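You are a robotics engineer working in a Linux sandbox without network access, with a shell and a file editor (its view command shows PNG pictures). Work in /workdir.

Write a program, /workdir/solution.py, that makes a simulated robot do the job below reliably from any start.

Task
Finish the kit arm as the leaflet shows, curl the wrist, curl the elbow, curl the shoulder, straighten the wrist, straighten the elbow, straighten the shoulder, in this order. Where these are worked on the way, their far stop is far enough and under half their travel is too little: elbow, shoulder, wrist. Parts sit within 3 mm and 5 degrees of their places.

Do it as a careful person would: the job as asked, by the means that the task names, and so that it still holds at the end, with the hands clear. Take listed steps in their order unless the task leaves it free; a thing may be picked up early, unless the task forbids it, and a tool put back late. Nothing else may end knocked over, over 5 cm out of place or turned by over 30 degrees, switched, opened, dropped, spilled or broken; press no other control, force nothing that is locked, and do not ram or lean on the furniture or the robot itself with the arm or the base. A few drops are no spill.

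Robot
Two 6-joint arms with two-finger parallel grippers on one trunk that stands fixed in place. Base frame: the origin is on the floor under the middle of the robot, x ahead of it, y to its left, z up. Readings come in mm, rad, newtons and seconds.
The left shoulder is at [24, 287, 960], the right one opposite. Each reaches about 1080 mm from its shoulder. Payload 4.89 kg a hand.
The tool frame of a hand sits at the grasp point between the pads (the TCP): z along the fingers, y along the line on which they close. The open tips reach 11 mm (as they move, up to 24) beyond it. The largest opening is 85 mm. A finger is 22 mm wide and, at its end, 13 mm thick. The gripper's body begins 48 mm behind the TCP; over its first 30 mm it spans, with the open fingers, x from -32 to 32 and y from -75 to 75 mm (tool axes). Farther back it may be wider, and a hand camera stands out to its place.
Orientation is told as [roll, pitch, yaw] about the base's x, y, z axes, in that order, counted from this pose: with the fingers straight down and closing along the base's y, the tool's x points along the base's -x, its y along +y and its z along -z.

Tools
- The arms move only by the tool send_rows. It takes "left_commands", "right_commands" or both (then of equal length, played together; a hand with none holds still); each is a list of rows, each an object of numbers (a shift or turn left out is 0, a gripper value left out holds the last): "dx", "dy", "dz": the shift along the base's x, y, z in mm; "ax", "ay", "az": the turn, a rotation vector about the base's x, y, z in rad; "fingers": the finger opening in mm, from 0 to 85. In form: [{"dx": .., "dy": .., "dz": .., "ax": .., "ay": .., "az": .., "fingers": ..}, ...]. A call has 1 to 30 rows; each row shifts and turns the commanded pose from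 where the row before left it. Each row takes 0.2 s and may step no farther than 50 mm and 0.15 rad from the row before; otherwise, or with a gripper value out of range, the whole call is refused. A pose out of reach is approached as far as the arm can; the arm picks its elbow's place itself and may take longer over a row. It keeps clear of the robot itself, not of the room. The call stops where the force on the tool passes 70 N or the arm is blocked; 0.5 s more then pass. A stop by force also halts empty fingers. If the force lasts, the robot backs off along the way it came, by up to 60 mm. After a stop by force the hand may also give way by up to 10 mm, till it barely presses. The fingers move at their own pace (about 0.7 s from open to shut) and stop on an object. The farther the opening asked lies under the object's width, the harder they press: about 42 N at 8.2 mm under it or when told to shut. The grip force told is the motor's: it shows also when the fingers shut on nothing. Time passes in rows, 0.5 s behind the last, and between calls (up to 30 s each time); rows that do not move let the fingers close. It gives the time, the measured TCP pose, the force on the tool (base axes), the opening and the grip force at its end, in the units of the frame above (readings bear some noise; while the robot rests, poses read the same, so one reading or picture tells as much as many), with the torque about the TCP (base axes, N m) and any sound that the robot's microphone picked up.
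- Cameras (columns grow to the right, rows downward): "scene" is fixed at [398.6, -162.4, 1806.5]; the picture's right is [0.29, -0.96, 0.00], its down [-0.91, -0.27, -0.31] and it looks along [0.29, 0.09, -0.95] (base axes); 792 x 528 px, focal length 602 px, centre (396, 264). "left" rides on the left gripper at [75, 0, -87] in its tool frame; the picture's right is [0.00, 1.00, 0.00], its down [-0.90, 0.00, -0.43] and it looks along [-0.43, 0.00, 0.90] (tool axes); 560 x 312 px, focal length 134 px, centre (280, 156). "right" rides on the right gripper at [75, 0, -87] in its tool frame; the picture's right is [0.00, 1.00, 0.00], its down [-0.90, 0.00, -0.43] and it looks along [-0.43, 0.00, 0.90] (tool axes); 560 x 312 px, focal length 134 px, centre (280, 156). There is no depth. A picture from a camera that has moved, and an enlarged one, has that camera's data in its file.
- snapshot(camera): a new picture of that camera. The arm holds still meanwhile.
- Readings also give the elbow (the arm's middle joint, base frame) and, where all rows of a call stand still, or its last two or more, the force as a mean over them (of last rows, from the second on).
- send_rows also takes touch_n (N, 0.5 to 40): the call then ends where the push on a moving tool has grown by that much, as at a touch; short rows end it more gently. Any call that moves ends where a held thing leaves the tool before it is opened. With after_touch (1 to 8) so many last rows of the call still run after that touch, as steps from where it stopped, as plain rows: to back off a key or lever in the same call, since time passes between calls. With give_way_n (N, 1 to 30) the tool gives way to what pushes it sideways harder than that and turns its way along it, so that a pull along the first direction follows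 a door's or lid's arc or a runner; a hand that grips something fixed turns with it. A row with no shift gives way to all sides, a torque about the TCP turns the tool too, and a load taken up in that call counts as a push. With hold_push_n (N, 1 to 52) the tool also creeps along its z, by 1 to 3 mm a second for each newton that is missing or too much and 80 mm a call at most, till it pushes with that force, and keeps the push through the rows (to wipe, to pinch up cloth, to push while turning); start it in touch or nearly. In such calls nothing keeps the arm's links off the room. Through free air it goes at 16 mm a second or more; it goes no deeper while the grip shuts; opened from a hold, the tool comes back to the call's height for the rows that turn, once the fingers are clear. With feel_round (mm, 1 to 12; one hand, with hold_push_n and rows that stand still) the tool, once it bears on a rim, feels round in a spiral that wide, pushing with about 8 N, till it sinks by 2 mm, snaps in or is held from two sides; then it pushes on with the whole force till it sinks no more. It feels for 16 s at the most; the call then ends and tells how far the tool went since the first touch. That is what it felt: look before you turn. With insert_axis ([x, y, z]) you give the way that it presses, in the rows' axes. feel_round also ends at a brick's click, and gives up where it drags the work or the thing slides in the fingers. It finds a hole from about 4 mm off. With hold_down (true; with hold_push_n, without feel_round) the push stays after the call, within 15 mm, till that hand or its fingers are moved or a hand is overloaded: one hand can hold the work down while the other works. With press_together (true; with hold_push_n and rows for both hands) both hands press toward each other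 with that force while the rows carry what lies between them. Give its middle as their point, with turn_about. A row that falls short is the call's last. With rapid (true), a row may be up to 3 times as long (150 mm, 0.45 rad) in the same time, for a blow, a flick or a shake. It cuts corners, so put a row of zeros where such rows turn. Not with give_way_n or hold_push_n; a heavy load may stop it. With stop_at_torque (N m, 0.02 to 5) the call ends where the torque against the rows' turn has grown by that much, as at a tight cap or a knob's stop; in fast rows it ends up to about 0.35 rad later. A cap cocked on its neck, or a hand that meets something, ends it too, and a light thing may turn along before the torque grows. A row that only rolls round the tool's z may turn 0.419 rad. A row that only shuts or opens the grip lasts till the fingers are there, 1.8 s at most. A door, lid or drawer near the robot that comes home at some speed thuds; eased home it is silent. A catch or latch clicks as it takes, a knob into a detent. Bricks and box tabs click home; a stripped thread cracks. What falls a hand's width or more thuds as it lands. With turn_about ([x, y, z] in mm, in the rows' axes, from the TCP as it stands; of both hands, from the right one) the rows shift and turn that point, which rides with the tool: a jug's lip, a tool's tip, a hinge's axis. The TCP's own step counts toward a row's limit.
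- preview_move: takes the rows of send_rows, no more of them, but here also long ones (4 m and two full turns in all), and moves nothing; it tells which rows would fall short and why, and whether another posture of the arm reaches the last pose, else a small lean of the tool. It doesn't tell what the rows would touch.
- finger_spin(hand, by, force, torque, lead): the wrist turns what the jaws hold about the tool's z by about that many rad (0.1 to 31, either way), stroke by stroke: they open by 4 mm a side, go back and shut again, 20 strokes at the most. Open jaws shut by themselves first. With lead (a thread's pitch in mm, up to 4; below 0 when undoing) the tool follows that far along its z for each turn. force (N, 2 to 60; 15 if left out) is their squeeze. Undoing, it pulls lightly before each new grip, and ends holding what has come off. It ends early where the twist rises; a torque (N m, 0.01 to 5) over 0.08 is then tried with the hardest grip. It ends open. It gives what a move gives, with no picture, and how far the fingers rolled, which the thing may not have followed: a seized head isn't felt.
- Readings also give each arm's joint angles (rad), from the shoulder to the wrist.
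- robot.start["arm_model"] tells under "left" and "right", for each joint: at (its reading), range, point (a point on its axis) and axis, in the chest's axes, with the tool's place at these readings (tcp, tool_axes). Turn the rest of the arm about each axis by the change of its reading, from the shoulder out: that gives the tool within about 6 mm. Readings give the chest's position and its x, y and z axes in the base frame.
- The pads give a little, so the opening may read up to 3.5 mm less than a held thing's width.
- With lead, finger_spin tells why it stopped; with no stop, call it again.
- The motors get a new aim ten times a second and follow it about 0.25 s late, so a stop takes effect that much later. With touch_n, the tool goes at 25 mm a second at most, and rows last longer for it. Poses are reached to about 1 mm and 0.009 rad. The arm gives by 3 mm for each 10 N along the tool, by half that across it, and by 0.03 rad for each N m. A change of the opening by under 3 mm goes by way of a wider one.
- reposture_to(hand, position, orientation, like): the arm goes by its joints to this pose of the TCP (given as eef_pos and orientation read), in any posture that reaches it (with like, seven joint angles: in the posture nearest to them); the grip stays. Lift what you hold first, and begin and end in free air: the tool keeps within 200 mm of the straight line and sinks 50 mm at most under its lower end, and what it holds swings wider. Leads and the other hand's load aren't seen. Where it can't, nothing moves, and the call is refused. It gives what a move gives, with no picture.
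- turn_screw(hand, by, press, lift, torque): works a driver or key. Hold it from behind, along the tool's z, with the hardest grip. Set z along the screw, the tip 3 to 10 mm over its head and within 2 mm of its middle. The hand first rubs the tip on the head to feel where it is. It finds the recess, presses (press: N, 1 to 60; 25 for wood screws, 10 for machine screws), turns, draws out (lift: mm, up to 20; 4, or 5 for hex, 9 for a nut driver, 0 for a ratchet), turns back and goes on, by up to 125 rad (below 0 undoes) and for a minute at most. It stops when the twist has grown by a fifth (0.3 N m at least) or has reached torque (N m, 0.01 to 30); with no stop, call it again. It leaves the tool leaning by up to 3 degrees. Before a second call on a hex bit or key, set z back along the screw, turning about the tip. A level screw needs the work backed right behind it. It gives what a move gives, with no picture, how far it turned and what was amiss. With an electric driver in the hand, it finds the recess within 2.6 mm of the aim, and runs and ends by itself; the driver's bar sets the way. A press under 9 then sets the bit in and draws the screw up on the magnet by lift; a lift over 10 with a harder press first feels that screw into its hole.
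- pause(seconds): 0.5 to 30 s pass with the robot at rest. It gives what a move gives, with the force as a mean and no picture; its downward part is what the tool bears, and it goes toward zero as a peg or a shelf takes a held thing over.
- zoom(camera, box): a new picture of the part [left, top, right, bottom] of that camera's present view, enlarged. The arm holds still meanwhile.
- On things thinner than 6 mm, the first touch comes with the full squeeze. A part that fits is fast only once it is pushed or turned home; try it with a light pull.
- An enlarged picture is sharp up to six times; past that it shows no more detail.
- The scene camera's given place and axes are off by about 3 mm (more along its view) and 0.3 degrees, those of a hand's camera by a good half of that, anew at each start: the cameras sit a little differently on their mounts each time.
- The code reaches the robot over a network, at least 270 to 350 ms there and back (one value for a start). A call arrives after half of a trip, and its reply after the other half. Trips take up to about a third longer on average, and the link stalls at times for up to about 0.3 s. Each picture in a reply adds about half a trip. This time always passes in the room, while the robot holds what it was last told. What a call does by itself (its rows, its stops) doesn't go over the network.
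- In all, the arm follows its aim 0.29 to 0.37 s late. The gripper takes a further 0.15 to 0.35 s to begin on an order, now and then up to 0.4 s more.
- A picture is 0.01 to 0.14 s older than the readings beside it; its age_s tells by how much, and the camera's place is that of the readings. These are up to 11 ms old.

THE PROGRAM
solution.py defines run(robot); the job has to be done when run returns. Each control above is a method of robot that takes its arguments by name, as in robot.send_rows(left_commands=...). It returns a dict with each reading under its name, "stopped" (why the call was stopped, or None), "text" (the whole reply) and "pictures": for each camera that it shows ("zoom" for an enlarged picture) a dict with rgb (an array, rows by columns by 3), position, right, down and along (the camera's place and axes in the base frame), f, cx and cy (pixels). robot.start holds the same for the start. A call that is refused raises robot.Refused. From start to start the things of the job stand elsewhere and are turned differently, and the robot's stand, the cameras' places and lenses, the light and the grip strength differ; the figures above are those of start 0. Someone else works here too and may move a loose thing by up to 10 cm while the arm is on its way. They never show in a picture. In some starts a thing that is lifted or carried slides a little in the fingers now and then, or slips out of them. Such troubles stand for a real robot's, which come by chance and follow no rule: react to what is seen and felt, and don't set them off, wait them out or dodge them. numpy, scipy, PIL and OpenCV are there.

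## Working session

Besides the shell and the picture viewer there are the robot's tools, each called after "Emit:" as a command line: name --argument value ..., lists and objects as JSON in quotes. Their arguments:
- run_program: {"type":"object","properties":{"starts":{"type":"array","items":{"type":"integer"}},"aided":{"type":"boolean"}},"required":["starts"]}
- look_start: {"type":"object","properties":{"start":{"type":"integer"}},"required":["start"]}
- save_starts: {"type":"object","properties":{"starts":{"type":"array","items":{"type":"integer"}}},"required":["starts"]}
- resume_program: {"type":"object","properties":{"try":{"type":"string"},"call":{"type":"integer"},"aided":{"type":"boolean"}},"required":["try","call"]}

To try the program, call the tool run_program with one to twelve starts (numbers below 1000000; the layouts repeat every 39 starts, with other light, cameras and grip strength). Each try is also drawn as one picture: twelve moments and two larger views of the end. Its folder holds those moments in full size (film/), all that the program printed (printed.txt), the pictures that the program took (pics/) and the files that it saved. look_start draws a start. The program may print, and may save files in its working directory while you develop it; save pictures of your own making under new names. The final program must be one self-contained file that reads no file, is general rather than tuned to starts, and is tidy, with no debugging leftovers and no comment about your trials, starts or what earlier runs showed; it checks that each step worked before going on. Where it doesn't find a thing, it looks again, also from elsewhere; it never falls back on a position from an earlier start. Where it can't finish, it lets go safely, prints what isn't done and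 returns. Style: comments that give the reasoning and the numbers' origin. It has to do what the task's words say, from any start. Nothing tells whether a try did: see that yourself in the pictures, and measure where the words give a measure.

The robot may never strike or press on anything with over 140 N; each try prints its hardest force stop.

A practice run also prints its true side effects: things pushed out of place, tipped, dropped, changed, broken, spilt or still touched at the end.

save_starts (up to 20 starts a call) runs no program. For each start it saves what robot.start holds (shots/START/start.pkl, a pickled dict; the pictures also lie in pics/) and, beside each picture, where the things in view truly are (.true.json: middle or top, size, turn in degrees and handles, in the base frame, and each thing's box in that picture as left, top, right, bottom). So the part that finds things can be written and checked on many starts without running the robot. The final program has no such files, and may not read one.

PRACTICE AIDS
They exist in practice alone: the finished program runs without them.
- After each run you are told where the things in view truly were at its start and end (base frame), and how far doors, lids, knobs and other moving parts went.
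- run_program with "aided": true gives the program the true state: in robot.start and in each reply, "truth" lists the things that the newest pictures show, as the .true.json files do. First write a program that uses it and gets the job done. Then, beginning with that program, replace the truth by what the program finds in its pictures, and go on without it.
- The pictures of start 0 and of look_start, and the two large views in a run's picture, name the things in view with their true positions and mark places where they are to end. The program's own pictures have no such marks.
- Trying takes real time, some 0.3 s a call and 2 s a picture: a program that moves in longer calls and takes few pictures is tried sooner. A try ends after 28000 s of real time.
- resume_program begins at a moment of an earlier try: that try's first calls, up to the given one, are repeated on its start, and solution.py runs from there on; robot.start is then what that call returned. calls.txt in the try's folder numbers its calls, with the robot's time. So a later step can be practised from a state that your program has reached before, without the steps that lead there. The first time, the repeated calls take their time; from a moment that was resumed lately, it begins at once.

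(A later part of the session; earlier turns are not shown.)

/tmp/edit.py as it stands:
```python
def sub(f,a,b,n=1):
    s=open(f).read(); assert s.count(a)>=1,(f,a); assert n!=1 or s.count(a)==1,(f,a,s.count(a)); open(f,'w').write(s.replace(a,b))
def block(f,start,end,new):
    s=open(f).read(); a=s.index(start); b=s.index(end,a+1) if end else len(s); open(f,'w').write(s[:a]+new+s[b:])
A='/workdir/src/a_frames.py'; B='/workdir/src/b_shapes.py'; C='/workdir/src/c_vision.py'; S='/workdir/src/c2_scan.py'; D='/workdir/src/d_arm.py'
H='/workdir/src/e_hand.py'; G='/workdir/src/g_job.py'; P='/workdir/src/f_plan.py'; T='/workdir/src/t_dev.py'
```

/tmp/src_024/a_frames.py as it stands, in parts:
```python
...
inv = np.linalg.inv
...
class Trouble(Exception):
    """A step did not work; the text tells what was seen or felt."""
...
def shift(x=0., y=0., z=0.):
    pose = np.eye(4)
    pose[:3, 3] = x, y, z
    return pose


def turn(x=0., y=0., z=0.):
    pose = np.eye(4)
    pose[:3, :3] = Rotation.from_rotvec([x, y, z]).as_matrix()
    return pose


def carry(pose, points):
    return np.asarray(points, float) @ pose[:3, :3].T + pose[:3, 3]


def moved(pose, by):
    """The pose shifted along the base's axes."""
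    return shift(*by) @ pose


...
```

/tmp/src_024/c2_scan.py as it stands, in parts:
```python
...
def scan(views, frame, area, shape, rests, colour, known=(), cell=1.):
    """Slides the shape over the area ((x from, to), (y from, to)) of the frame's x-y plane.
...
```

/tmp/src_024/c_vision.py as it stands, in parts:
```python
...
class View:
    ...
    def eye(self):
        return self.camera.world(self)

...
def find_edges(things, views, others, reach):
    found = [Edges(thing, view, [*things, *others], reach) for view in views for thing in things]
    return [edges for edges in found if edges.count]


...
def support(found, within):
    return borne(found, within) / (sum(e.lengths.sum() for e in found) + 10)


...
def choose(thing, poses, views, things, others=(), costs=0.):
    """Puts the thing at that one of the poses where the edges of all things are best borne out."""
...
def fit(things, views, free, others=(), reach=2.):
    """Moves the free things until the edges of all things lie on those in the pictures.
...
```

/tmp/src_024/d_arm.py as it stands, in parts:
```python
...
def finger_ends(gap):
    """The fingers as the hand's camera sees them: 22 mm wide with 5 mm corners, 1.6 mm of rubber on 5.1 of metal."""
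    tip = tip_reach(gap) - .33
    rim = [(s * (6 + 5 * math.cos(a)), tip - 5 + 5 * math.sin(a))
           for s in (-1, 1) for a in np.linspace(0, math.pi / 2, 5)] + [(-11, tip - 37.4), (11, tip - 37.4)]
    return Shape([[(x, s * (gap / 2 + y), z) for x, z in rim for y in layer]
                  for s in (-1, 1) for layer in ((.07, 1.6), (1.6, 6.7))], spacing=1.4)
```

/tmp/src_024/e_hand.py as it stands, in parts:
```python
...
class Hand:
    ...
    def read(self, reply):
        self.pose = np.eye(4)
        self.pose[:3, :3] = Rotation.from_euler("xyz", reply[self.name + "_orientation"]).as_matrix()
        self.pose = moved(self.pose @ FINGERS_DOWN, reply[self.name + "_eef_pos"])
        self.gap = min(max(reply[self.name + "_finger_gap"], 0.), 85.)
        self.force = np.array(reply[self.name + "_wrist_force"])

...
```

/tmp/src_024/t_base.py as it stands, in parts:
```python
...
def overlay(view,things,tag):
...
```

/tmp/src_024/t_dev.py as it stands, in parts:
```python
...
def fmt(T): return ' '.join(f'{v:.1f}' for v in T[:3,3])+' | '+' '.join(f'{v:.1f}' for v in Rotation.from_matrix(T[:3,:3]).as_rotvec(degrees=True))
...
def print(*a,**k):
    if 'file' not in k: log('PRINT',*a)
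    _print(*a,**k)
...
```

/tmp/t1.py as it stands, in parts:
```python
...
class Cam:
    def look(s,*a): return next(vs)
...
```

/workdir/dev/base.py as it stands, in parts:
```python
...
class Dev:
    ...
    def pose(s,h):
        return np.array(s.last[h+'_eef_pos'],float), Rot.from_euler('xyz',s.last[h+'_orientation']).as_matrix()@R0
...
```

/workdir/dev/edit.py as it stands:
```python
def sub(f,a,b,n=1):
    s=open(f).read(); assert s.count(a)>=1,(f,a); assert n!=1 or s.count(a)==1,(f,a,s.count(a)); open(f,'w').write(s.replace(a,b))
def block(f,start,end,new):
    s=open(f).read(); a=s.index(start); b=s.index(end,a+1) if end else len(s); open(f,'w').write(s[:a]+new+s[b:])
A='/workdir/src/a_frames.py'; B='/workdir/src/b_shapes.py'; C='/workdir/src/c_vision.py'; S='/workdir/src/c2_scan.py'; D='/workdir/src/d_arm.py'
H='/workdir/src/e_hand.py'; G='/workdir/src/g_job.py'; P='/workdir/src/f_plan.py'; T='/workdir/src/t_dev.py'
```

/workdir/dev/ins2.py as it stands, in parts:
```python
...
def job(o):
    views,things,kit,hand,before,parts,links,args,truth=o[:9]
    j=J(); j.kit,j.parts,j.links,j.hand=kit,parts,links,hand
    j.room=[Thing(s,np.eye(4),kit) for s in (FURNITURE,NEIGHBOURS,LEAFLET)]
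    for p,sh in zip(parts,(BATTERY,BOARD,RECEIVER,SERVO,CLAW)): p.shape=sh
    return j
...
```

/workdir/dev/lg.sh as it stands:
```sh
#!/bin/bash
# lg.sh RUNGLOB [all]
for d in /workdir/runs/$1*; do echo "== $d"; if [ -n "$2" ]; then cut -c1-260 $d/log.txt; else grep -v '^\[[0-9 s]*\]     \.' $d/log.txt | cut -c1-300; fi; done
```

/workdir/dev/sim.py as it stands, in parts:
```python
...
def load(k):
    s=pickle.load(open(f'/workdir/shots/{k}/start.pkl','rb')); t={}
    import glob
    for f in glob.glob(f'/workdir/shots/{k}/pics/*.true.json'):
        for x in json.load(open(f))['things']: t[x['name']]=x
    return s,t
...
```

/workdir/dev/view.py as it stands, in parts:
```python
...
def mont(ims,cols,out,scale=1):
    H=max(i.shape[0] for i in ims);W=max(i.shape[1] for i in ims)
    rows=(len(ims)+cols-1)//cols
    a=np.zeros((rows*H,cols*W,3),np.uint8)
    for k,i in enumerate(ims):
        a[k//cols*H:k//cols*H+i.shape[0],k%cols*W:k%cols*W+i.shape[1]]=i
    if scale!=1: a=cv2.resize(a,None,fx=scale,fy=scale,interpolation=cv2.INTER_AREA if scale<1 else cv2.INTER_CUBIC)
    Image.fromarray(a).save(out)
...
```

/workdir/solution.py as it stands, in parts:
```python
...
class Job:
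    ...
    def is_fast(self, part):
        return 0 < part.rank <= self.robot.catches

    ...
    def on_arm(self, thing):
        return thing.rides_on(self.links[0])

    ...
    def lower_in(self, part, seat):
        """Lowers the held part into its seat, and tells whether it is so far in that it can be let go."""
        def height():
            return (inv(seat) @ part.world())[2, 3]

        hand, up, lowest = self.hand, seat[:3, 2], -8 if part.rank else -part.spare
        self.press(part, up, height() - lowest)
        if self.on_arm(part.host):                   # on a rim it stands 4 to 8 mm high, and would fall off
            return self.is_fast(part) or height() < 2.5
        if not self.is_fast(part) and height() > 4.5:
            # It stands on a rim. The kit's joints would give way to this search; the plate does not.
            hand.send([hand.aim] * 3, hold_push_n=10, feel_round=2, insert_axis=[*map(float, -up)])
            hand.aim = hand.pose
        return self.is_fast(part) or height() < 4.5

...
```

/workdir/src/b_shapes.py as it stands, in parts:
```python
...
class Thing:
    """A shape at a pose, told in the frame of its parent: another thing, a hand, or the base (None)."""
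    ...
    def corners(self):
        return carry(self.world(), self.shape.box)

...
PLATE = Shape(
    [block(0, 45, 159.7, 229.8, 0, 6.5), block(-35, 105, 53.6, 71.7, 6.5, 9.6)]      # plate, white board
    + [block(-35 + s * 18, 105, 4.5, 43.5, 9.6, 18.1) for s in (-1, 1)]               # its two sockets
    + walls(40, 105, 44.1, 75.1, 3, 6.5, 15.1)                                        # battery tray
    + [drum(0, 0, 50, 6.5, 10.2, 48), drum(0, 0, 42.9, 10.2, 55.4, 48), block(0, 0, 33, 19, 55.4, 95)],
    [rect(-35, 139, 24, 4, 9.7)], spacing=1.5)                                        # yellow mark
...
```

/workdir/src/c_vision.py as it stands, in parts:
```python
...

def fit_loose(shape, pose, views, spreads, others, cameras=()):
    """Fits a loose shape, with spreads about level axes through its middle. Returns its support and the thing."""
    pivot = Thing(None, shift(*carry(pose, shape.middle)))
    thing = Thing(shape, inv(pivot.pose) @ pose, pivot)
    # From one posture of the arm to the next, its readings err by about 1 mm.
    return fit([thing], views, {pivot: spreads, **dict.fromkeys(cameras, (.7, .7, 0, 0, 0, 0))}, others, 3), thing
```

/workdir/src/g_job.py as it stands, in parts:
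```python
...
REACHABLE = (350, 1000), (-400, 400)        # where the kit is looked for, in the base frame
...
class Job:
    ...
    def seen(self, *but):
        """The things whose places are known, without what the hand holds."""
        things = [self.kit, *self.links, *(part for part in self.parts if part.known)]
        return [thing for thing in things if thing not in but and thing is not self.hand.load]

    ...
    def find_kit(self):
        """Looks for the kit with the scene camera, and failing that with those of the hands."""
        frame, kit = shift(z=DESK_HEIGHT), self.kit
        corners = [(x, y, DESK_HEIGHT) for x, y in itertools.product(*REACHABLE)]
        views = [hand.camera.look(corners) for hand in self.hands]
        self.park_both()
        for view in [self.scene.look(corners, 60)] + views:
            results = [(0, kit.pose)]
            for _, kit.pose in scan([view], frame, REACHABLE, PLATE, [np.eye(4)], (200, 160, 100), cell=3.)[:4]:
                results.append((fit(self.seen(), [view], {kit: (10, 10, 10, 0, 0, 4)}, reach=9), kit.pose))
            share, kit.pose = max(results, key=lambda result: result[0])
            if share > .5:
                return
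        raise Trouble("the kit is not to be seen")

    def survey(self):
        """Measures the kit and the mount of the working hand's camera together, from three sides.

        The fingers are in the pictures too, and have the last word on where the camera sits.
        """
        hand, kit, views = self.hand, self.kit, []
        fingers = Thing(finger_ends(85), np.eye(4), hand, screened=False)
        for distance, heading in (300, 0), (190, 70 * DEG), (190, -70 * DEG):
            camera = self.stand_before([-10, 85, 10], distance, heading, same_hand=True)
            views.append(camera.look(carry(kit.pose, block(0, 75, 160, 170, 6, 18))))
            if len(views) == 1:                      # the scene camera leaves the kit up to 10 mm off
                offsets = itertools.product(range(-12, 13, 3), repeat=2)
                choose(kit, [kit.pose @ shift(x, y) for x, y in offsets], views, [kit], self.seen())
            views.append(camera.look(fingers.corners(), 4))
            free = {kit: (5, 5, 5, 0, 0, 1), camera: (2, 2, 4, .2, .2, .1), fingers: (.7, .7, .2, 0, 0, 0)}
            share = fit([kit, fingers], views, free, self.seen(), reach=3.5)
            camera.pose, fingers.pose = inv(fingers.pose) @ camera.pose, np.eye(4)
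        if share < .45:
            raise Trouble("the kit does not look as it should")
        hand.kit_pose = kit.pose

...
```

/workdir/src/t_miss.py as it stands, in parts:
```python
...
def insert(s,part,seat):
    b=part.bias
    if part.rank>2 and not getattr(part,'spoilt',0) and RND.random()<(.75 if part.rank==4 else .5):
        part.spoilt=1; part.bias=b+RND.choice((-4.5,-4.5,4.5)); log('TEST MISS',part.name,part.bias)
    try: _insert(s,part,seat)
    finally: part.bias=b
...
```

```bash
cd /workdir; export OMP_NUM_THREADS=1 OPENBLAS_NUM_THREADS=1; cat > dev/sv1.py <<'E'
import sys; A=sys.argv[1:]; __name__='x'
exec(open('/workdir/dev/ins2.py').read())
FILES=[f for f in sorted(glob.glob('/workdir/runs/0[12]*/snap_*_survey.pkl')) if int(f[14:17])>=17]
def prep(f):
    o=load(f); j=job(o); views=o[0]; after=(j.kit.pose,j.hand.camera.pose)
    for x,p,par in o[4]:
        if x is j.hand.camera or not isinstance(x,Camera): x.pose,x.parent=p,par
    st=pickle.load(open('/workdir/shots/0/start.pkl','rb')) if 0 else None
    it=iter(views[-6:])
    j.hand.camera.look=lambda *a:next(it)
    j.stand_before=lambda *a,**k:j.hand.camera
    sh=o[8].get('shoulder'); K=shift(*sh['pivot'][:2],742)@turn(z=math.atan2(sh['axis'][1],sh['axis'][0]))
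    return j,views[-6:],K,o
def verdict(j,views,K):
    fingers=Thing(finger_ends(85),np.eye(4),j.hand,screened=False)
    sup=lambda t,vs:support(find_edges([t],vs,j.seen(),.4),.3)
    return f"kit {fmt(inv(K)@j.kit.pose)} cam {j.hand.camera.pose[:3,3].round(1)} sup kit "+' '.join(f'{sup(j.kit,[v]):.2f}' for v in views[::2])+' fing '+' '.join(f'{sup(fingers,[v]):.2f}' for v in views[1::2])
if A and A[0]=='all':
    for f in FILES[int(A[1])::2]:
        j,views,K,o=prep(f); k0=fmt(inv(K)@j.kit.pose).split('|')[0]; c0=j.hand.camera.pose[:3,3].round(1)
        try: j.survey(); r=''
        except Trouble: r='FAIL'
        except StopIteration: r='MORE'
        print(f[14:-11],j.hand.name[0],k0,'>',verdict(j,views,K),r,flush=True)
E
(python dev/sv1.py all 0 > /tmp/sv0.txt 2>&1 &) ; timeout 560 python dev/sv1.py all 1 > /tmp/sv1.txt 2>&1; cat /tmp/sv0.txt /tmp/sv1.txt | wc -l; cat /tmp/sv0.txt /tmp/sv1.txt | awk '{print $(NF-($NF=="FAIL"))+$(NF-1-($NF=="FAIL"))+$(NF-4-($NF=="FAIL")), $0}' | sort -n | cut -c1-200 | head -24
```

```text
120
0.76 020_start97/snap_090 r -0.2 0.0 -0.3  > kit 0.4 0.1 -0.4 | -0.00 -0.00 0.25 cam [ 73.7  -4.8 -87.1] sup kit 0.17 0.23 0.28 fing 0.30 0.23 0.25 
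1.14 025_start254/snap_021 l -4.3 6.6 3.6  > kit 0.1 -0.8 -3.2 | 0.00 0.00 0.10 cam [ 75.4  -1.3 -87.3] sup kit 0.20 0.21 0.48 fing 0.36 0.29 0.37 
1.27 024_start26/snap_021 l -5.2 -7.8 7.1  > kit -0.6 -0.5 -1.7 | -0.00 0.00 -0.04 cam [ 75.   -1.4 -88.5] sup kit 0.27 0.58 0.42 fing 0.43 0.44 0.41 
1.38 025_start261/snap_021 l 0.5 1.4 -11.3  > kit 4.0 -1.3 -6.9 | 0.00 0.00 0.11 cam [ 76.5   0.1 -86.8] sup kit 0.21 0.20 0.26 fing 0.58 0.54 0.58 FAIL
1.48 017_start10/snap_021 l -0.6 8.5 0.8  > kit -0.0 -1.0 -0.3 | 0.00 0.00 0.03 cam [ 74.2   0.1 -87.2] sup kit 0.43 0.39 0.28 fing 0.63 0.57 0.63 
1.56 023_start204/snap_151 r -0.1 -0.2 -0.3  > kit 0.6 -0.5 -0.5 | -0.00 -0.00 0.25 cam [ 75.9  -0.3 -84.7] sup kit 0.50 0.52 0.23 fing 0.69 0.64 0.69 
1.57 017_start0/snap_021 l 3.0 1.7 -3.7  > kit -0.6 -0.8 0.0 | -0.00 -0.00 -0.05 cam [ 75.    0.3 -87.4] sup kit 0.44 0.59 0.34 fing 0.62 0.60 0.63 
1.58 017_start15/snap_243 r 0.3 -0.3 -0.3  > kit 0.8 1.4 -0.4 | -0.00 -0.00 0.04 cam [ 74.2  -0.1 -85.6] sup kit 0.15 0.17 0.32 fing 0.63 0.61 0.65 
1.59 021_start121/snap_188 r -0.3 0.2 0.2  > kit -0.0 -0.4 -0.6 | -0.00 -0.00 0.19 cam [ 73.5  -1.6 -85.5] sup kit 0.36 0.07 0.19 fing 0.69 0.70 0.70 
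1.62 017_start1/snap_021 l -0.9 -0.7 -7.8  > kit -0.1 -0.8 -0.1 | -0.00 0.00 0.01 cam [ 72.8   0.6 -86.5] sup kit 0.36 0.47 0.40 fing 0.62 0.59 0.63 
1.64 021_start128/snap_021 l 9.5 1.6 -0.8  > kit 0.2 -0.2 -1.0 | -0.00 -0.00 0.14 cam [ 75.9  -1.1 -89.7] sup kit 0.61 0.63 0.55 fing 0.59 0.50 0.59 
1.66 017_start0/snap_053 r -0.0 -0.2 0.0  > kit 1.2 -1.3 -0.2 | -0.00 -0.00 0.07 cam [ 73.8  -0.5 -85. ] sup kit 0.30 0.41 0.36 fing 0.62 0.66 0.64 
1.72 022_start170/snap_021 l 2.0 -7.2 -3.2  > kit 0.3 -0.1 -0.6 | -0.00 -0.00 0.19 cam [ 75.8   0.2 -86. ] sup kit 0.60 0.54 0.36 fing 0.69 0.66 0.70 
1.76 017_start11/snap_021 l -3.5 -2.3 -7.6  > kit 0.6 0.2 -0.5 | -0.00 -0.00 -0.00 cam [ 76.3   1.  -87.8] sup kit 0.40 0.66 0.55 fing 0.60 0.58 0.63 
1.76 019_start41/snap_021 l -2.5 3.5 0.6  > kit 0.2 0.3 -0.7 | 0.00 0.00 0.28 cam [ 75.2   0.8 -88.8] sup kit 0.67 0.65 0.52 fing 0.63 0.58 0.66 
1.77 017_start10/snap_126 r 1.5 -1.3 -0.3  > kit 1.2 0.1 -0.4 | -0.00 0.00 0.02 cam [ 75.6   0.7 -90. ] sup kit 0.39 0.47 0.43 fing 0.68 0.64 0.70 
1.77 017_start4/snap_021 l 1.2 -2.7 -4.2  > kit 0.4 -0.8 -0.4 | -0.00 -0.00 -0.02 cam [ 73.4  -0.9 -85.9] sup kit 0.44 0.41 0.33 fing 0.74 0.71 0.73 
1.79 017_start11/snap_124 r 0.4 0.9 -0.5  > kit -1.2 0.2 -0.2 | -0.00 -0.00 0.07 cam [ 74.8   0.7 -85. ] sup kit 0.34 0.26 0.44 fing 0.69 0.70 0.65 
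1.79 022_start167/snap_021 l 1.5 9.7 -0.7  > kit 0.2 -0.5 -0.9 | -0.00 0.00 0.28 cam [ 76.6  -1.3 -87.3] sup kit 0.46 0.66 0.56 fing 0.66 0.59 0.64 
1.8 024_start28/snap_021 l -0.4 5.6 3.2  > kit 0.1 -0.2 -0.4 | 0.00 -0.00 0.16 cam [ 76.3  -0.2 -86.8] sup kit 0.70 0.70 0.66 fing 0.58 0.55 0.59 
1.82 025_start251/snap_076 r -0.1 0.1 -0.2  > kit -0.2 0.3 0.1 | -0.00 -0.00 0.14 cam [ 75.   -1.3 -88.5] sup kit 0.72 0.66 0.62 fing 0.58 0.59 0.61 
1.84 022_start163/snap_021 l 3.9 3.1 5.4  > kit 0.5 -0.1 -0.8 | 0.00 -0.00 0.30 cam [ 75.2  -0.4 -88.1] sup kit 0.67 0.63 0.56 fing 0.63 0.63 0.65 
1.85 025_start237/snap_021 l 0.5 0.9 2.9  > kit 0.8 -0.1 -0.3 | 0.00 -0.00 0.22 cam [ 75.6  -0.6 -86.6] sup kit 0.73 0.71 0.69 fing 0.58 0.55 0.61 
1.86 021_start134/snap_021 l 2.7 -0.3 3.7  > kit 0.0 -0.5 -0.2 | 0.00 -0.00 0.18 cam [ 74.7  -0.8 -89.2] sup kit 0.68 0.59 0.48 fing 0.71 0.67 0.71 
```

```bash
cd /workdir; export OMP_NUM_THREADS=1 OPENBLAS_NUM_THREADS=1; cat > /tmp/t3.py <<'E'
import sys; sys.argv=['x']
exec(open('/workdir/dev/sv1.py').read())
ims=[]
for f in ('020_start97/snap_090','025_start254/snap_021','024_start26/snap_021','025_start261/snap_021'):
    j,views,K,o=prep('/workdir/runs/'+f+'_survey.pkl'); c0=j.hand.camera.pose
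    fingers=Thing(finger_ends(85),np.eye(4),j.hand,screened=False); t=time.time()
    ims.append(overlay(views[1],[fingers],f))
    R=[]
    for off in itertools.product((-3,0,3),repeat=3):
        fingers.pose=shift(*off); s=fit([fingers],[views[1]],{fingers:(3,3,3,0,0,0)},reach=2.); R.append((round(s,2),*fingers.pose[:3,3].round(1).tolist()))
    print(f,c0[:3,3].round(1),time.time()-t); print(sorted(set(R),reverse=True)[:8])
    fingers.pose=shift(*max(R)[1:]); ims.append(overlay(views[1],[fingers],f))
mont(ims,2,'/tmp/v.png',.9)
E
python /tmp/t3.py
```

```text
020_start97/snap_090 [ 75.3  -2.4 -87.7] 0.5315144062042236
[(np.float64(0.7), 1.5, -3.6, -0.7), (np.float64(0.54), 1.5, -3.6, 1.5), (np.float64(0.39), -2.1, -1.1, 5.1), (np.float64(0.37), 4.9, -1.1, -2.0), (np.float64(0.37), -2.1, -1.1, 2.8), (np.float64(0.36), -2.1, -1.1, 2.8), (np.float64(0.35), 4.9, -1.1, -2.8), (np.float64(0.32), 4.9, -1.1, 2.9)]
025_start254/snap_021 [ 75.   -0.8 -87.6] 0.530750036239624
[(np.float64(0.7), -3.3, -1.6, 1.9), (np.float64(0.47), -3.3, -1.6, -0.3), (np.float64(0.41), -2.1, -2.4, 3.0), (np.float64(0.4), 0.3, 0.8, -1.5), (np.float64(0.36), 0.3, 0.8, 0.5), (np.float64(0.35), 0.3, -4.0, -1.6), (np.float64(0.32), 1.4, 1.5, -0.4), (np.float64(0.3), 2.8, 2.5, -1.8)]
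024_start26/snap_021 [ 74.8   0.8 -87.7] 0.5275747776031494
[(np.float64(0.67), -1.5, 3.2, 1.7), (np.float64(0.43), -1.4, 3.2, -2.4), (np.float64(0.43), -1.4, 3.2, -2.5), (np.float64(0.36), -5.2, 0.8, 5.4), (np.float64(0.35), 2.1, 0.6, -1.7), (np.float64(0.33), 2.1, 0.6, 0.3), (np.float64(0.29), 3.1, -0.1, -0.7), (np.float64(0.29), 3.1, -0.1, -2.7)]
025_start261/snap_021 [ 76.   -0.3 -87.7] 0.5137450695037842
[(np.float64(0.59), 0.1, -0.2, -0.3), (np.float64(0.58), 0.1, -0.2, -0.3), (np.float64(0.46), 0.1, -0.2, 1.8), (np.float64(0.41), 0.1, -0.2, -2.3), (np.float64(0.32), 1.1, -1.0, -1.4), (np.float64(0.32), -3.7, 2.3, 5.4), (np.float64(0.31), 3.6, -2.7, -3.7), (np.float64(0.3), 3.6, 2.2, -1.7)]
```

View /tmp/v.png

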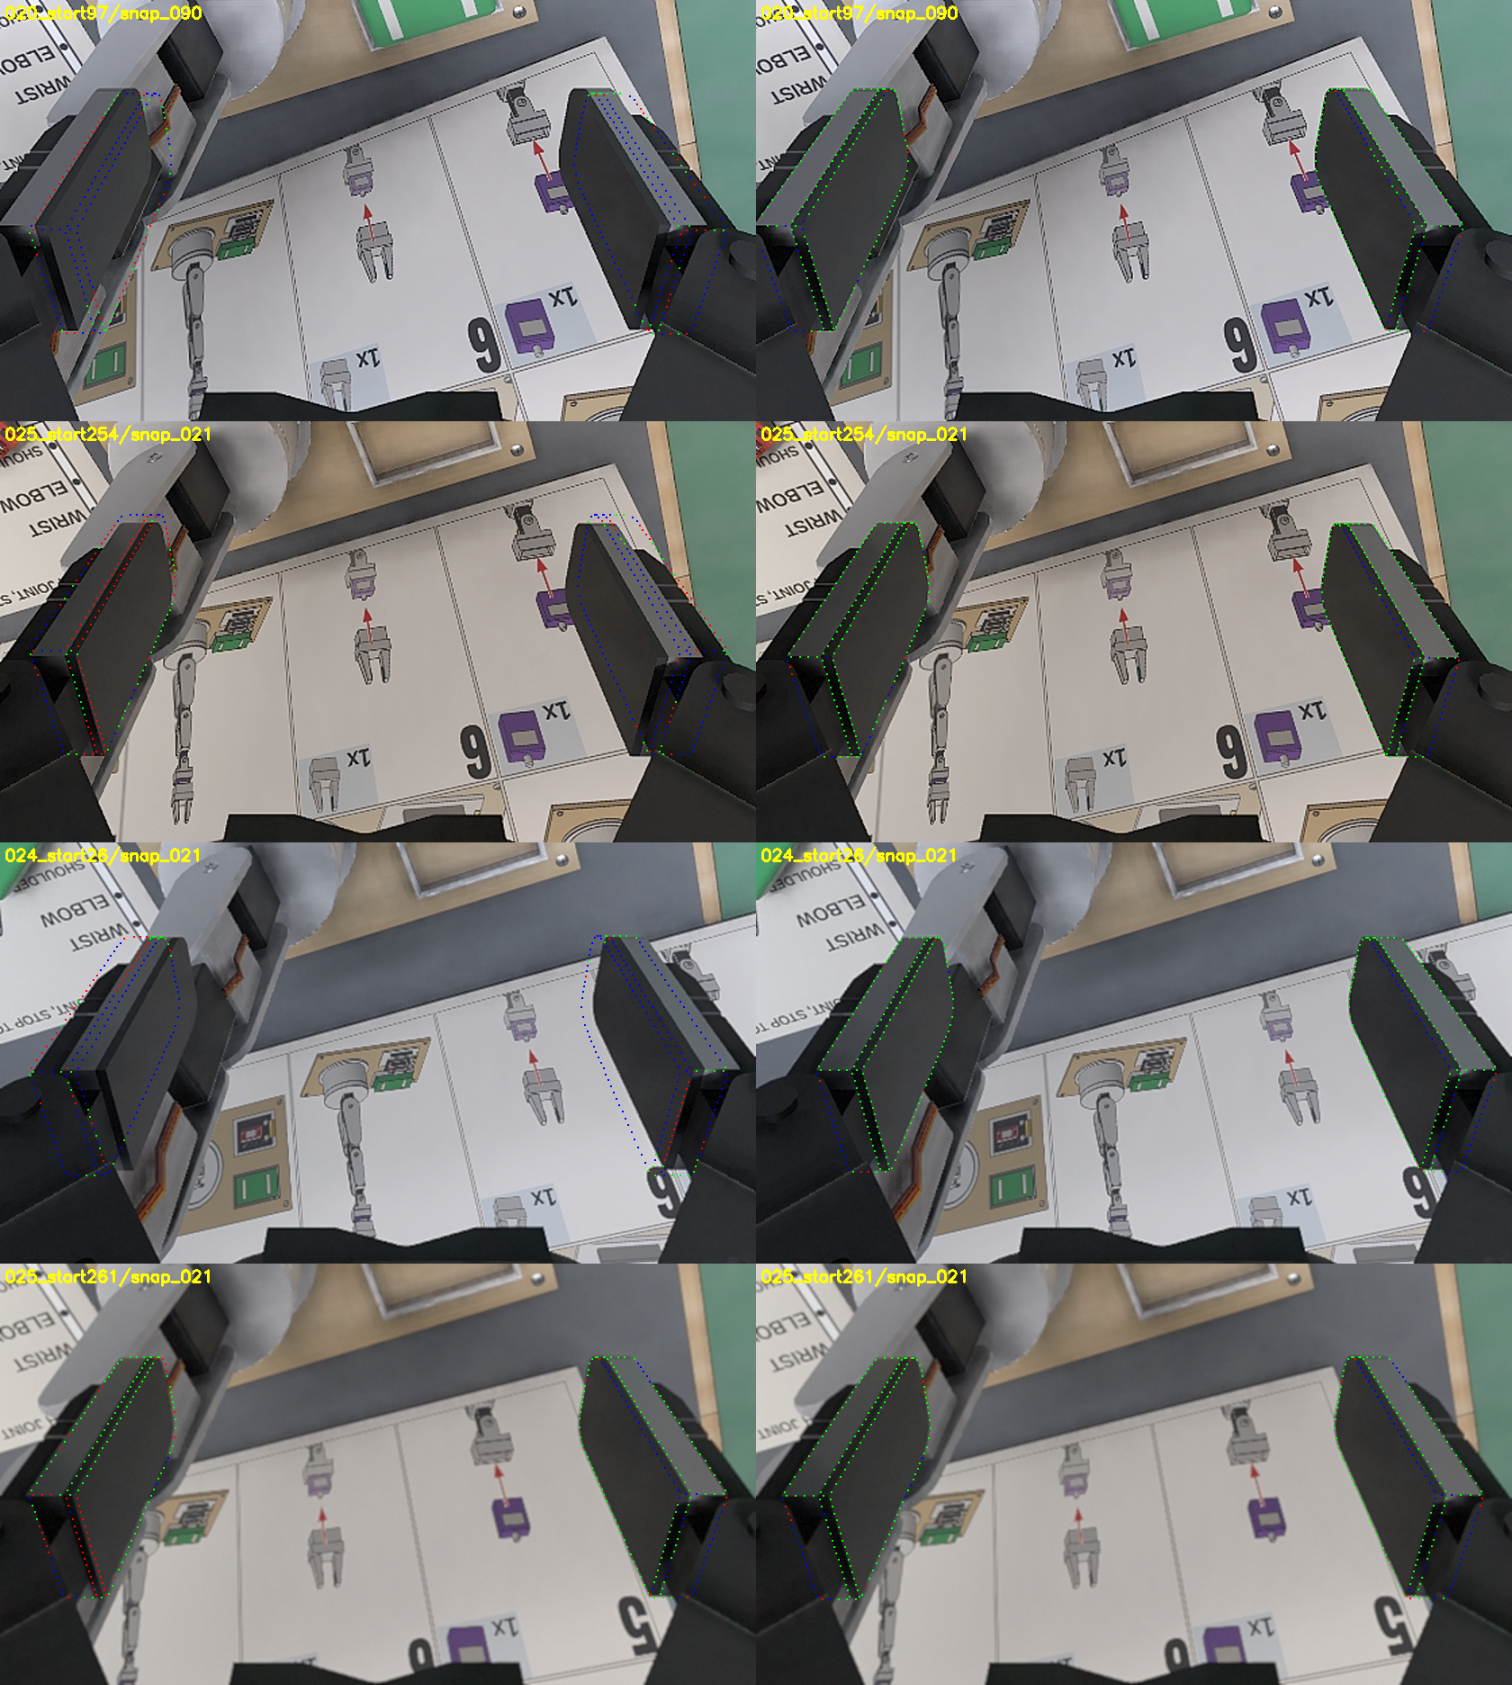

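```bash
cd /workdir; export OMP_NUM_THREADS=1 OPENBLAS_NUM_THREADS=1; cat > /tmp/e4.py <<'E'
import sys; sys.path.insert(0,'/workdir/dev')
from edit import *
sub(C,'''def fit_loose(''','''def fit_best(poses, things, views, spreads, reach=2.):
    """Fits the first of the things from each of the poses, and keeps the best result. Returns its support."""
    thing = things[0]
    results = [(0., thing.pose)]
    for thing.pose in poses:
        results.append((fit(things, views, {thing: spreads}, reach=reach), thing.pose))
    share, thing.pose = max(results, key=lambda result: result[0])
    return share


def fit_loose(''')
block(G,'''            results = [(0, kit.pose)]''','''        raise Trouble("the kit is not to be seen")''','''            found = scan([view], frame, REACHABLE, PLATE, [np.eye(4)], (200, 160, 100), cell=3.)[:4]
            if fit_best([pose for _, pose in found], self.seen(), [view], (10, 10, 10, 0, 0, 4), 9) > .5:
                return
''')
block(G,'''            views.append(camera.look(carry(kit.pose, block(0, 75''','''        hand.kit_pose = kit.pose''','''            views += camera.look(carry(kit.pose, block(0, 75, 160, 170, 6, 18))), camera.look(fingers.corners(), 4)
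            if len(views) == 2:
                # The camera may sit 4 mm off, where one edge of a finger passes for the next.
                offsets = itertools.product((-4, 0, 4), (-4, -2, 0, 2, 4), (-3, 0, 3))
                fit_best([shift(*offset) for offset in offsets], [fingers], views[1:], (3, 3, 3, 0, 0, 0))
                camera.pose, fingers.pose = inv(fingers.pose) @ camera.pose, np.eye(4)
                offsets = itertools.product(range(-12, 13, 3), repeat=2)     # so far the scene camera may err
                choose(kit, [kit.pose @ shift(x, y) for x, y in offsets], views[:1], [kit], self.seen())
            elif len(views) == 4:                    # the second side tells how far along the first one's sight
                sight = views[0].eye()[:3, 3] - carry(kit.pose, [0, 75, 10])
                choose(kit, [moved(kit.pose, up * sight / sight[2]) for up in range(-14, 15, 2)], views[2:3], [kit], self.seen())
            free = {kit: (5, 5, 5, 0, 0, 1), camera: (2, 2, 4, .2, .2, .1), fingers: (.7, .7, .2, 0, 0, 0)}
            share = fit([kit, fingers], views, free, self.seen(), reach=3.5)
            camera.pose, fingers.pose = inv(fingers.pose) @ camera.pose, np.eye(4)
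        if share < .45:
            raise Trouble("the kit does not look as it should")
''')
E
python /tmp/e4.py; cp /tmp/sv0.txt /tmp/sv0_old.txt; cp /tmp/sv1.txt /tmp/sv1_old.txt; (python dev/sv1.py all 0 > /tmp/sv0.txt 2>&1 &) ; timeout 570 python dev/sv1.py all 1 > /tmp/sv1.txt 2>&1; cat /tmp/sv0.txt /tmp/sv1.txt | wc -l; cat /tmp/sv0.txt /tmp/sv1.txt | awk '{print $(NF-($NF=="FAIL"))+$(NF-1-($NF=="FAIL"))+$(NF-4-($NF=="FAIL")), $0}' | sort -n | cut -c1-200 | head -12; grep -h 'start97/snap_090\|254/\|start26/\|261/' /tmp/sv[01].txt
```

```text
122
1.48 017_start10/snap_021 l -0.6 8.5 0.8  > kit -0.0 -1.0 -0.3 | 0.00 0.00 0.03 cam [ 74.2   0.1 -87.2] sup kit 0.43 0.39 0.28 fing 0.63 0.57 0.63 
1.56 023_start204/snap_151 r -0.1 -0.2 -0.3  > kit 0.6 -0.5 -0.5 | -0.00 -0.00 0.25 cam [ 75.9  -0.3 -84.7] sup kit 0.50 0.52 0.23 fing 0.69 0.64 0.69 
1.57 017_start0/snap_021 l 3.0 1.7 -3.7  > kit -0.6 -0.8 0.0 | -0.00 -0.00 -0.05 cam [ 75.    0.3 -87.4] sup kit 0.44 0.59 0.34 fing 0.62 0.60 0.63 
1.58 017_start15/snap_243 r 0.3 -0.3 -0.3  > kit 0.8 1.4 -0.4 | -0.00 -0.00 0.04 cam [ 74.2  -0.1 -85.6] sup kit 0.15 0.17 0.32 fing 0.63 0.61 0.65 
1.59 021_start121/snap_188 r -0.3 0.2 0.2  > kit -0.0 -0.4 -0.6 | -0.00 -0.00 0.19 cam [ 73.5  -1.6 -85.5] sup kit 0.35 0.07 0.19 fing 0.69 0.70 0.70 
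1.62 017_start1/snap_021 l -0.9 -0.7 -7.8  > kit -0.1 -0.8 -0.1 | -0.00 0.00 0.01 cam [ 72.8   0.6 -86.5] sup kit 0.36 0.47 0.40 fing 0.62 0.59 0.63 
1.64 021_start128/snap_021 l 9.5 1.6 -0.8  > kit 0.2 -0.2 -1.0 | -0.00 -0.00 0.14 cam [ 75.9  -1.1 -89.7] sup kit 0.61 0.64 0.55 fing 0.59 0.50 0.59 
1.66 017_start0/snap_053 r -0.0 -0.2 0.0  > kit 1.2 -1.3 -0.2 | -0.00 -0.00 0.07 cam [ 73.8  -0.5 -85. ] sup kit 0.30 0.41 0.36 fing 0.62 0.66 0.64 
1.72 025_start261/snap_021 l 0.5 1.4 -11.3  > kit 0.3 0.0 -0.5 | -0.00 0.00 0.24 cam [ 76.3  -0.8 -87. ] sup kit 0.72 0.68 0.59 fing 0.59 0.54 0.59 
1.73 022_start170/snap_021 l 2.0 -7.2 -3.2  > kit 0.3 -0.1 -0.6 | -0.00 -0.00 0.20 cam [ 75.8   0.2 -86. ] sup kit 0.60 0.54 0.37 fing 0.69 0.66 0.70 
1.76 017_start11/snap_021 l -3.5 -2.3 -7.6  > kit 0.6 0.2 -0.5 | -0.00 -0.00 -0.00 cam [ 76.3   1.  -87.8] sup kit 0.40 0.66 0.55 fing 0.60 0.58 0.63 
1.76 019_start41/snap_021 l -2.5 3.5 0.6  > kit 0.2 0.3 -0.7 | 0.00 0.00 0.28 cam [ 75.2   0.8 -88.8] sup kit 0.67 0.65 0.52 fing 0.63 0.58 0.66 
025_start261/snap_030 l 4.0 -1.3 -6.9  > kit -0.4 0.1 -0.3 | -0.00 0.00 -0.06 cam [ 76.    0.1 -87.3] sup kit 0.70 0.73 0.70 fing 0.55 0.55 0.59 
020_start97/snap_090 r -0.2 0.0 -0.3  > kit 0.4 0.0 -0.4 | -0.00 0.00 0.24 cam [ 73.7   0.4 -87.1] sup kit 0.81 0.78 0.77 fing 0.70 0.74 0.72 
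024_start26/snap_021 l -5.2 -7.8 7.1  > kit -0.5 -0.3 -0.6 | -0.00 0.00 0.01 cam [ 76.   -2.3 -89.7] sup kit 0.77 0.78 0.71 fing 0.67 0.65 0.68 
025_start254/snap_021 l -4.3 6.6 3.6  > kit 0.2 -0.6 -1.0 | 0.00 0.00 0.10 cam [ 77.9   0.4 -89.9] sup kit 0.84 0.80 0.83 fing 0.70 0.71 0.72 
025_start261/snap_021 l 0.5 1.4 -11.3  > kit 0.3 0.0 -0.5 | -0.00 0.00 0.24 cam [ 76.3  -0.8 -87. ] sup kit 0.72 0.68 0.59 fing 0.59 0.54 0.59 
```

```bash
cd /workdir; dev/lg.sh 025_start237 all | grep -v search | grep -B14 -A8 'PRINT the fingers did not' | cut -c1-190; echo; dev/lg.sh 025_start245 all | grep -v search | grep -B14 -A14 'PRINT the battery did not' | cut -c1-190; echo;  dev/lg.sh 025_start259 all | grep -v search | grep -B14 -A6 'PRINT the claw servo does not sit' | cut -c1-190
```

```text
[38 92s] lower_in battery ->  True at -0.7 0.2 2.8 | 0.1 0.3 0.1 catches 0  cpu 0
[39 94s]     . l 3  49.0 [782.6, 78.5, 782.6] F [0.5, -0.1, -0.3] T [-0.02, -0.03, -0.03] gap 49.1 0.1  
[40 95s]     . l 4   [789.1, 85.7, 836.9] F [0.2, -0.6, -0.5] T [0.03, 0.0, -0.01] gap 49.1 0.0  
[41 95s] check_seat battery left ->  True at -0.3 0.3 -0.2 | 0.9 -0.3 -0.1 err [0.3 0.2 0.4] yaw 0.2 tilt 1/0 ev 0.62 share 0.65 ov17-17 cpu 0
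[41 95s] plan servo board ->  servo board left w46/58 t[0, 0] h7.0/0  cpu 0
[42 104s]     . l 28  57.8 [617.3, 148.4, 820.5] F [-0.2, 0.5, 0.1] T [-0.02, 0.04, 0.01] gap 58.7 0.3  
[43 104s] confirm servo board ->  True err [-1.  -0.3 -0. ] yaw -0.3 tilt 0/0 share 0.62 ov18-18 cpu 1
[44 109s]     . l 10 {'touch_n': 6}  [617.8, 150.5, 768.4] F [-0.2, 0.0, 0.0] T [0.01, 0.0, -0.01] gap 58.7 0.1  
[45 110s]     . l 1   [618.4, 150.2, 766.6] F [-0.6, 0.1, -0.8] T [0.03, 0.0, 0.0] gap 58.7 0.1  
[46 111s]     . l 1   [618.3, 150.2, 766.6] F [0.3, 0.3, 0.1] T [-0.03, 0.0, -0.01] gap 58.7 0.0  
[47 112s]     . l 1   [617.9, 149.2, 765.6] F [0.2, 0.3, 0.2] T [0.01, -0.03, -0.01] gap 58.7 0.1  
[48 115s]     . l 3  0.0 [617.8, 149.2, 766.0] F [0.2, -0.6, 1.7] T [-0.01, -0.01, 0.02] gap 0.0 16.1  
[49 118s]     . l 3  57.8 [617.7, 149.3, 765.3] F [-0.1, -0.3, 0.8] T [-0.02, -0.01, 0.0] gap 58.8 0.0  
[49 118s] pick_up servo board -> FAIL Trouble('the fingers did not close on the servo board')   cpu 0
[49 118s] PRINT the fingers did not close on the servo board
[50 121s]     . l 4 {'touch_n': 15}  [618.8, 149.4, 820.6] F [-0.1, 0.5, -0.7] T [0.02, -0.02, 0.01] gap 58.8 0.0  
[50 121s] free_hand ->    cpu 0
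[51 126s]     . l 20  85.0 [300.5, 409.6, 1201.1] F [1.0, -0.3, -0.4] T [-0.01, -0.02, 0.01] gap 85.0 0.1  
[58 126s] changed_areas ->  [[645.0, 181.0], [521.0, 85.0], [784.0, 77.0]] share 0.62 ov19-24 cpu 1
[59 139s]     . l 14  85.0 [667.0, 214.0, 885.7] F [0.9, -0.2, -0.1] T [-0.01, 0.0, -0.01] gap 85.0 0.1  
[61 143s]     . l 12  85.0 [674.1, 224.7, 887.2] F [-1.3, -0.1, -0.6] T [0.02, 0.03, 0.04] gap 85.0 0.1  
[62 143s] inspect servo board ->  w 6.2 err [ 0.9  0.  -0.2] yaw 0.2 tilt 0/0 share 0.27 ov25-26 cpu 18
[62 143s] locate servo board ->  err [ 0.9  0.  -0.2] yaw 0.2 tilt 0/0 share 0.27 ov19-26 cpu 24

[21 54s] survey ->  kit 818.8 -41.4 740.9 | -0.0 -0.0 -44.9 true [819.0, -41.0, 827.0] cam [ 73.1  -0.7 -84.6] share 0.80 ov9-14 cpu 7
[21 54s] plan battery ->  battery left w68/80 t[20, 20] h4.0/0  cpu 2
[22 63s]     . l 10  80.0 [698.6, 56.5, 820.9] F [1.0, 0.4, -0.8] T [-0.02, -0.02, 0.02] gap 80.5 0.1  
[23 63s] confirm battery ->  True err [-0.8 -0.3 -0.2] yaw 0.3 tilt 0/0 share 0.77 ov15-15 cpu 1
[24 67s]     . l 10 {'touch_n': 6}  [713.0, 65.3, 772.7] F [-0.2, 0.6, 0.4] T [-0.03, 0.02, 0.02] gap 80.5 0.1  
[25 68s]     . l 1   [714.8, 64.9, 771.5] F [0.0, -0.1, 0.0] T [-0.04, -0.01, 0.0] gap 80.5 0.1  
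[26 69s]     . l 1   [713.8, 65.3, 769.5] F [-0.5, -0.5, -0.4] T [0.01, 0.01, 0.0] gap 80.5 0.0  
[27 71s]     . l 1   [715.2, 65.8, 769.9] F [0.1, -0.1, -0.3] T [0.01, 0.01, -0.01] gap 80.5 0.0  
[28 72s]     . l 1   [715.0, 64.9, 769.6] F [-0.3, 0.4, -1.1] T [-0.02, 0.0, -0.01] gap 80.5 0.1  
[29 74s]     . l 3  0.0 [714.9, 64.9, 769.7] F [-0.8, -0.3, 0.8] T [0.0, -0.01, 0.0] gap 68.2 43.4  
[30 77s]     . l 13 {'touch_n': 8}  [716.3, 65.7, 815.9] F [-0.2, -0.2, -0.7] T [0.01, 0.01, 0.02] gap 4.2 2.0 stopped in row 12 (left hand): the held thing left the tool; the commanded pose
[31 80s]     . l 3  80.0 [716.3, 65.7, 816.1] F [1.2, 1.3, 0.1] T [0.0, 0.0, -0.01] gap 80.9 0.0  
[32 82s]     . l 4   [697.1, 56.2, 868.9] F [1.1, -0.1, 0.2] T [0.04, 0.01, 0.01] gap 80.9 0.1  
[32 82s] pick_up battery -> FAIL Trouble('the battery did not come up')   cpu 0
[32 82s] PRINT the battery did not come up
[32 82s] free_hand ->    cpu 0
[33 87s]     . l 23  85.0 [302.7, 411.2, 1199.0] F [0.3, 0.4, 0.6] T [0.01, 0.04, 0.0] gap 85.0 0.2  
[35 87s] changed_areas ->  [[718.0, 67.0]] share 0.77 ov16-17 cpu 0
[36 94s]     . l 17  85.0 [719.5, 61.3, 881.8] F [0.2, -0.8, -0.1] T [-0.01, 0.01, -0.01] gap 85.0 0.1  
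[38 98s]     . l 12  85.0 [725.7, 65.7, 885.7] F [0.1, 0.1, -0.5] T [0.0, -0.02, -0.01] gap 85.0 0.1  
[39 98s] inspect battery ->  w 6.0 err [ 0.4 -0.5  0.2] yaw 0.4 tilt 0/0 share 0.64 ov18-19 cpu 12
[39 98s] locate battery ->  err [ 0.4 -0.5  0.2] yaw 0.4 tilt 0/0 share 0.64 ov16-19 cpu 13
[39 98s] plan battery ->  battery left w68/80 t[20, 20] h4.0/0  cpu 1
[40 113s]     . l 6  80.0 [699.8, 58.6, 822.3] F [-0.2, -0.1, 0.5] T [0.01, -0.03, -0.02] gap 80.5 0.1  
[41 113s] confirm battery ->  True err [ 0.1 -0.2  0.4] yaw 0.5 tilt 0/0 share 0.73 ov20-20 cpu 1
[42 118s]     . l 10 {'touch_n': 6}  [718.0, 64.8, 772.1] F [-0.2, 0.1, 0.4] T [0.03, -0.02, -0.01] gap 80.5 0.0  
[43 119s]     . l 1   [716.9, 65.1, 771.0] F [-0.1, 0.1, 0.2] T [-0.02, -0.03, 0.0] gap 80.5 0.1  
[44 120s]     . l 1   [716.9, 65.2, 770.2] F [-0.6, 0.4, -0.1] T [0.05, -0.01, -0.01] gap 80.5 0.1  
[45 121s]     . l 1   [716.9, 64.2, 770.0] F [0.8, -0.7, 0.5] T [-0.01, -0.01, -0.01] gap 80.5 0.0  

[123 248s]     . l 1   [674.2, 26.3, 1051.3] F [0.1, 0.0, 0.6] T [-0.03, -0.01, 0.01] gap 12.1 37.5  
[124 250s]     . l 3   [674.1, 26.2, 1048.2] F [-0.3, 0.9, 0.8] T [0.0, -0.03, 0.0] gap 12.1 38.1  
[125 251s]     . l 3   [673.6, 27.3, 1046.0] F [0.1, -0.6, -0.8] T [-0.05, 0.03, -0.01] gap 12.1 37.5  
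[126 253s]     . l 3   [673.8, 26.5, 1044.6] F [-1.4, -0.9, 5.4] T [-0.11, 0.06, 0.01] gap 12.1 37.7  
[127 254s]     . l 3   [674.3, 27.1, 1039.0] F [1.4, -0.9, 0.5] T [-0.03, -0.06, 0.0] gap 12.1 38.3  
[128 256s]     . l 3   [674.5, 27.0, 1036.7] F [0.4, -0.1, 2.6] T [-0.01, -0.05, 0.0] gap 12.1 37.8  
[129 257s]     . l 3   [674.2, 27.0, 1036.4] F [1.9, -2.1, 6.2] T [0.02, -0.13, 0.0] gap 12.1 37.2  
[130 259s]     . l 3   [674.3, 27.1, 1036.1] F [-0.2, 1.0, 11.2] T [0.08, -0.1, 0.02] gap 12.1 37.9  
[131 260s]     . l 3   [674.9, 27.4, 1035.5] F [2.4, -0.4, 17.0] T [0.17, 0.0, -0.03] gap 12.1 37.8  heard: snap
[132 261s]     . l 1   [674.7, 27.2, 1035.5] F [4.3, -3.3, 3.6] T [0.1, -0.15, -0.02] gap 12.1 37.8  
[132 261s] lower_in claw servo ->  True at 3.9 -0.4 -1.3 | 0.4 0.4 -0.2 catches 3  cpu 0
[133 264s]     . l 3  24.25 [675.0, 27.3, 1035.5] F [0.3, -0.3, -0.5] T [0.0, 0.0, -0.01] gap 23.9 0.1  
[134 266s]     . l 4   [675.1, 27.5, 1088.9] F [0.8, -0.5, 0.0] T [0.03, 0.01, 0.05] gap 23.9 0.1  
[135 266s] check_seat claw servo left ->  False at 0.0 0.0 0.0 | 0.0 0.0 0.0 err [3.  2.2 0.3] yaw 0.2 tilt 1/1 ev 0.66 share 0.34 ov28-28 cpu 0
[135 266s] PRINT the claw servo does not sit in its place
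[135 266s] free_hand ->    cpu 0
[136 270s]     . l 15  85.0 [569.8, 135.1, 1042.2] F [-0.1, 1.1, -0.2] T [0.0, -0.02, -0.02] gap 85.5 0.1  
[138 270s] measure_arm ->  angles 0.7/0.9 0.2/0.0 0.0/0.0 share 0.67 ov29-30 cpu 2
[139 276s]     . l 8  85.0 [682.1, 23.7, 1149.9] F [0.1, -1.2, 0.7] T [0.0, 0.01, -0.01] gap 85.5 0.0  
[140 276s] check_seat claw servo left ->  True at 0.0 0.0 0.0 | 0.0 0.0 0.0 err [ 0.1 -0.2  0.3] yaw 0.1 tilt 1/1 ev 0.48 share 0.50 ov31-31 cpu 1
[140 276s] locate claw servo ->  err [ 0.1 -0.2  0.3] yaw 0.1 tilt 1/1 share 0.50 ov31-31 cpu 1
```

```bash
cd /workdir; cat > /tmp/e5.py <<'E'
import sys; sys.path.insert(0,'/workdir/dev')
from edit import *
sub(G,'''        if self.on_arm(part.host):                   # on a rim it stands 4 to 8 mm high, and would fall off
            return self.is_fast(part) or height() < 2.5
''','''        if self.on_arm(part.host):                   # from up there it would fall far, so only the catch counts
            return self.is_fast(part)
''')
sub(G,'''                choose(kit, [moved(kit.pose, up * sight / sight[2]) for up in range(-14, 15, 2)], views[2:3], [kit], self.seen())
''','''                poses = [moved(kit.pose, up * sight / sight[2]) for up in range(-14, 15, 2)]
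                choose(kit, poses, views[2:3], [kit], self.seen())
''')
E
python /tmp/e5.py; dev/build.sh t_dev.py; python -c "import ast;ast.parse(open('solution.py').read())"; python dev/sim.py "range(1,2)" 2>&1 | tail -2; rm -rf /tmp/src_026; cp -r src /tmp/src_026; df -h /workdir | tail -1
```

```text
   battery:l w37 t[0, 0] h9/0; servo board:l w46 t[0, 0] h4/0; receiver:l w16 t[10, 10] h4/7; claw servo:l w12 t[0, 0] h9/0; claw:l w19 t[0, 0] h12/0; wr:l w30 50; el:l w33 80; sh:l w26 30; wr:l w22 0; el:l w33 0; sh:l w26 0
   robot 284s calls 110 cpu 18
/dev/vda        252G   16G   66G  20% /
```

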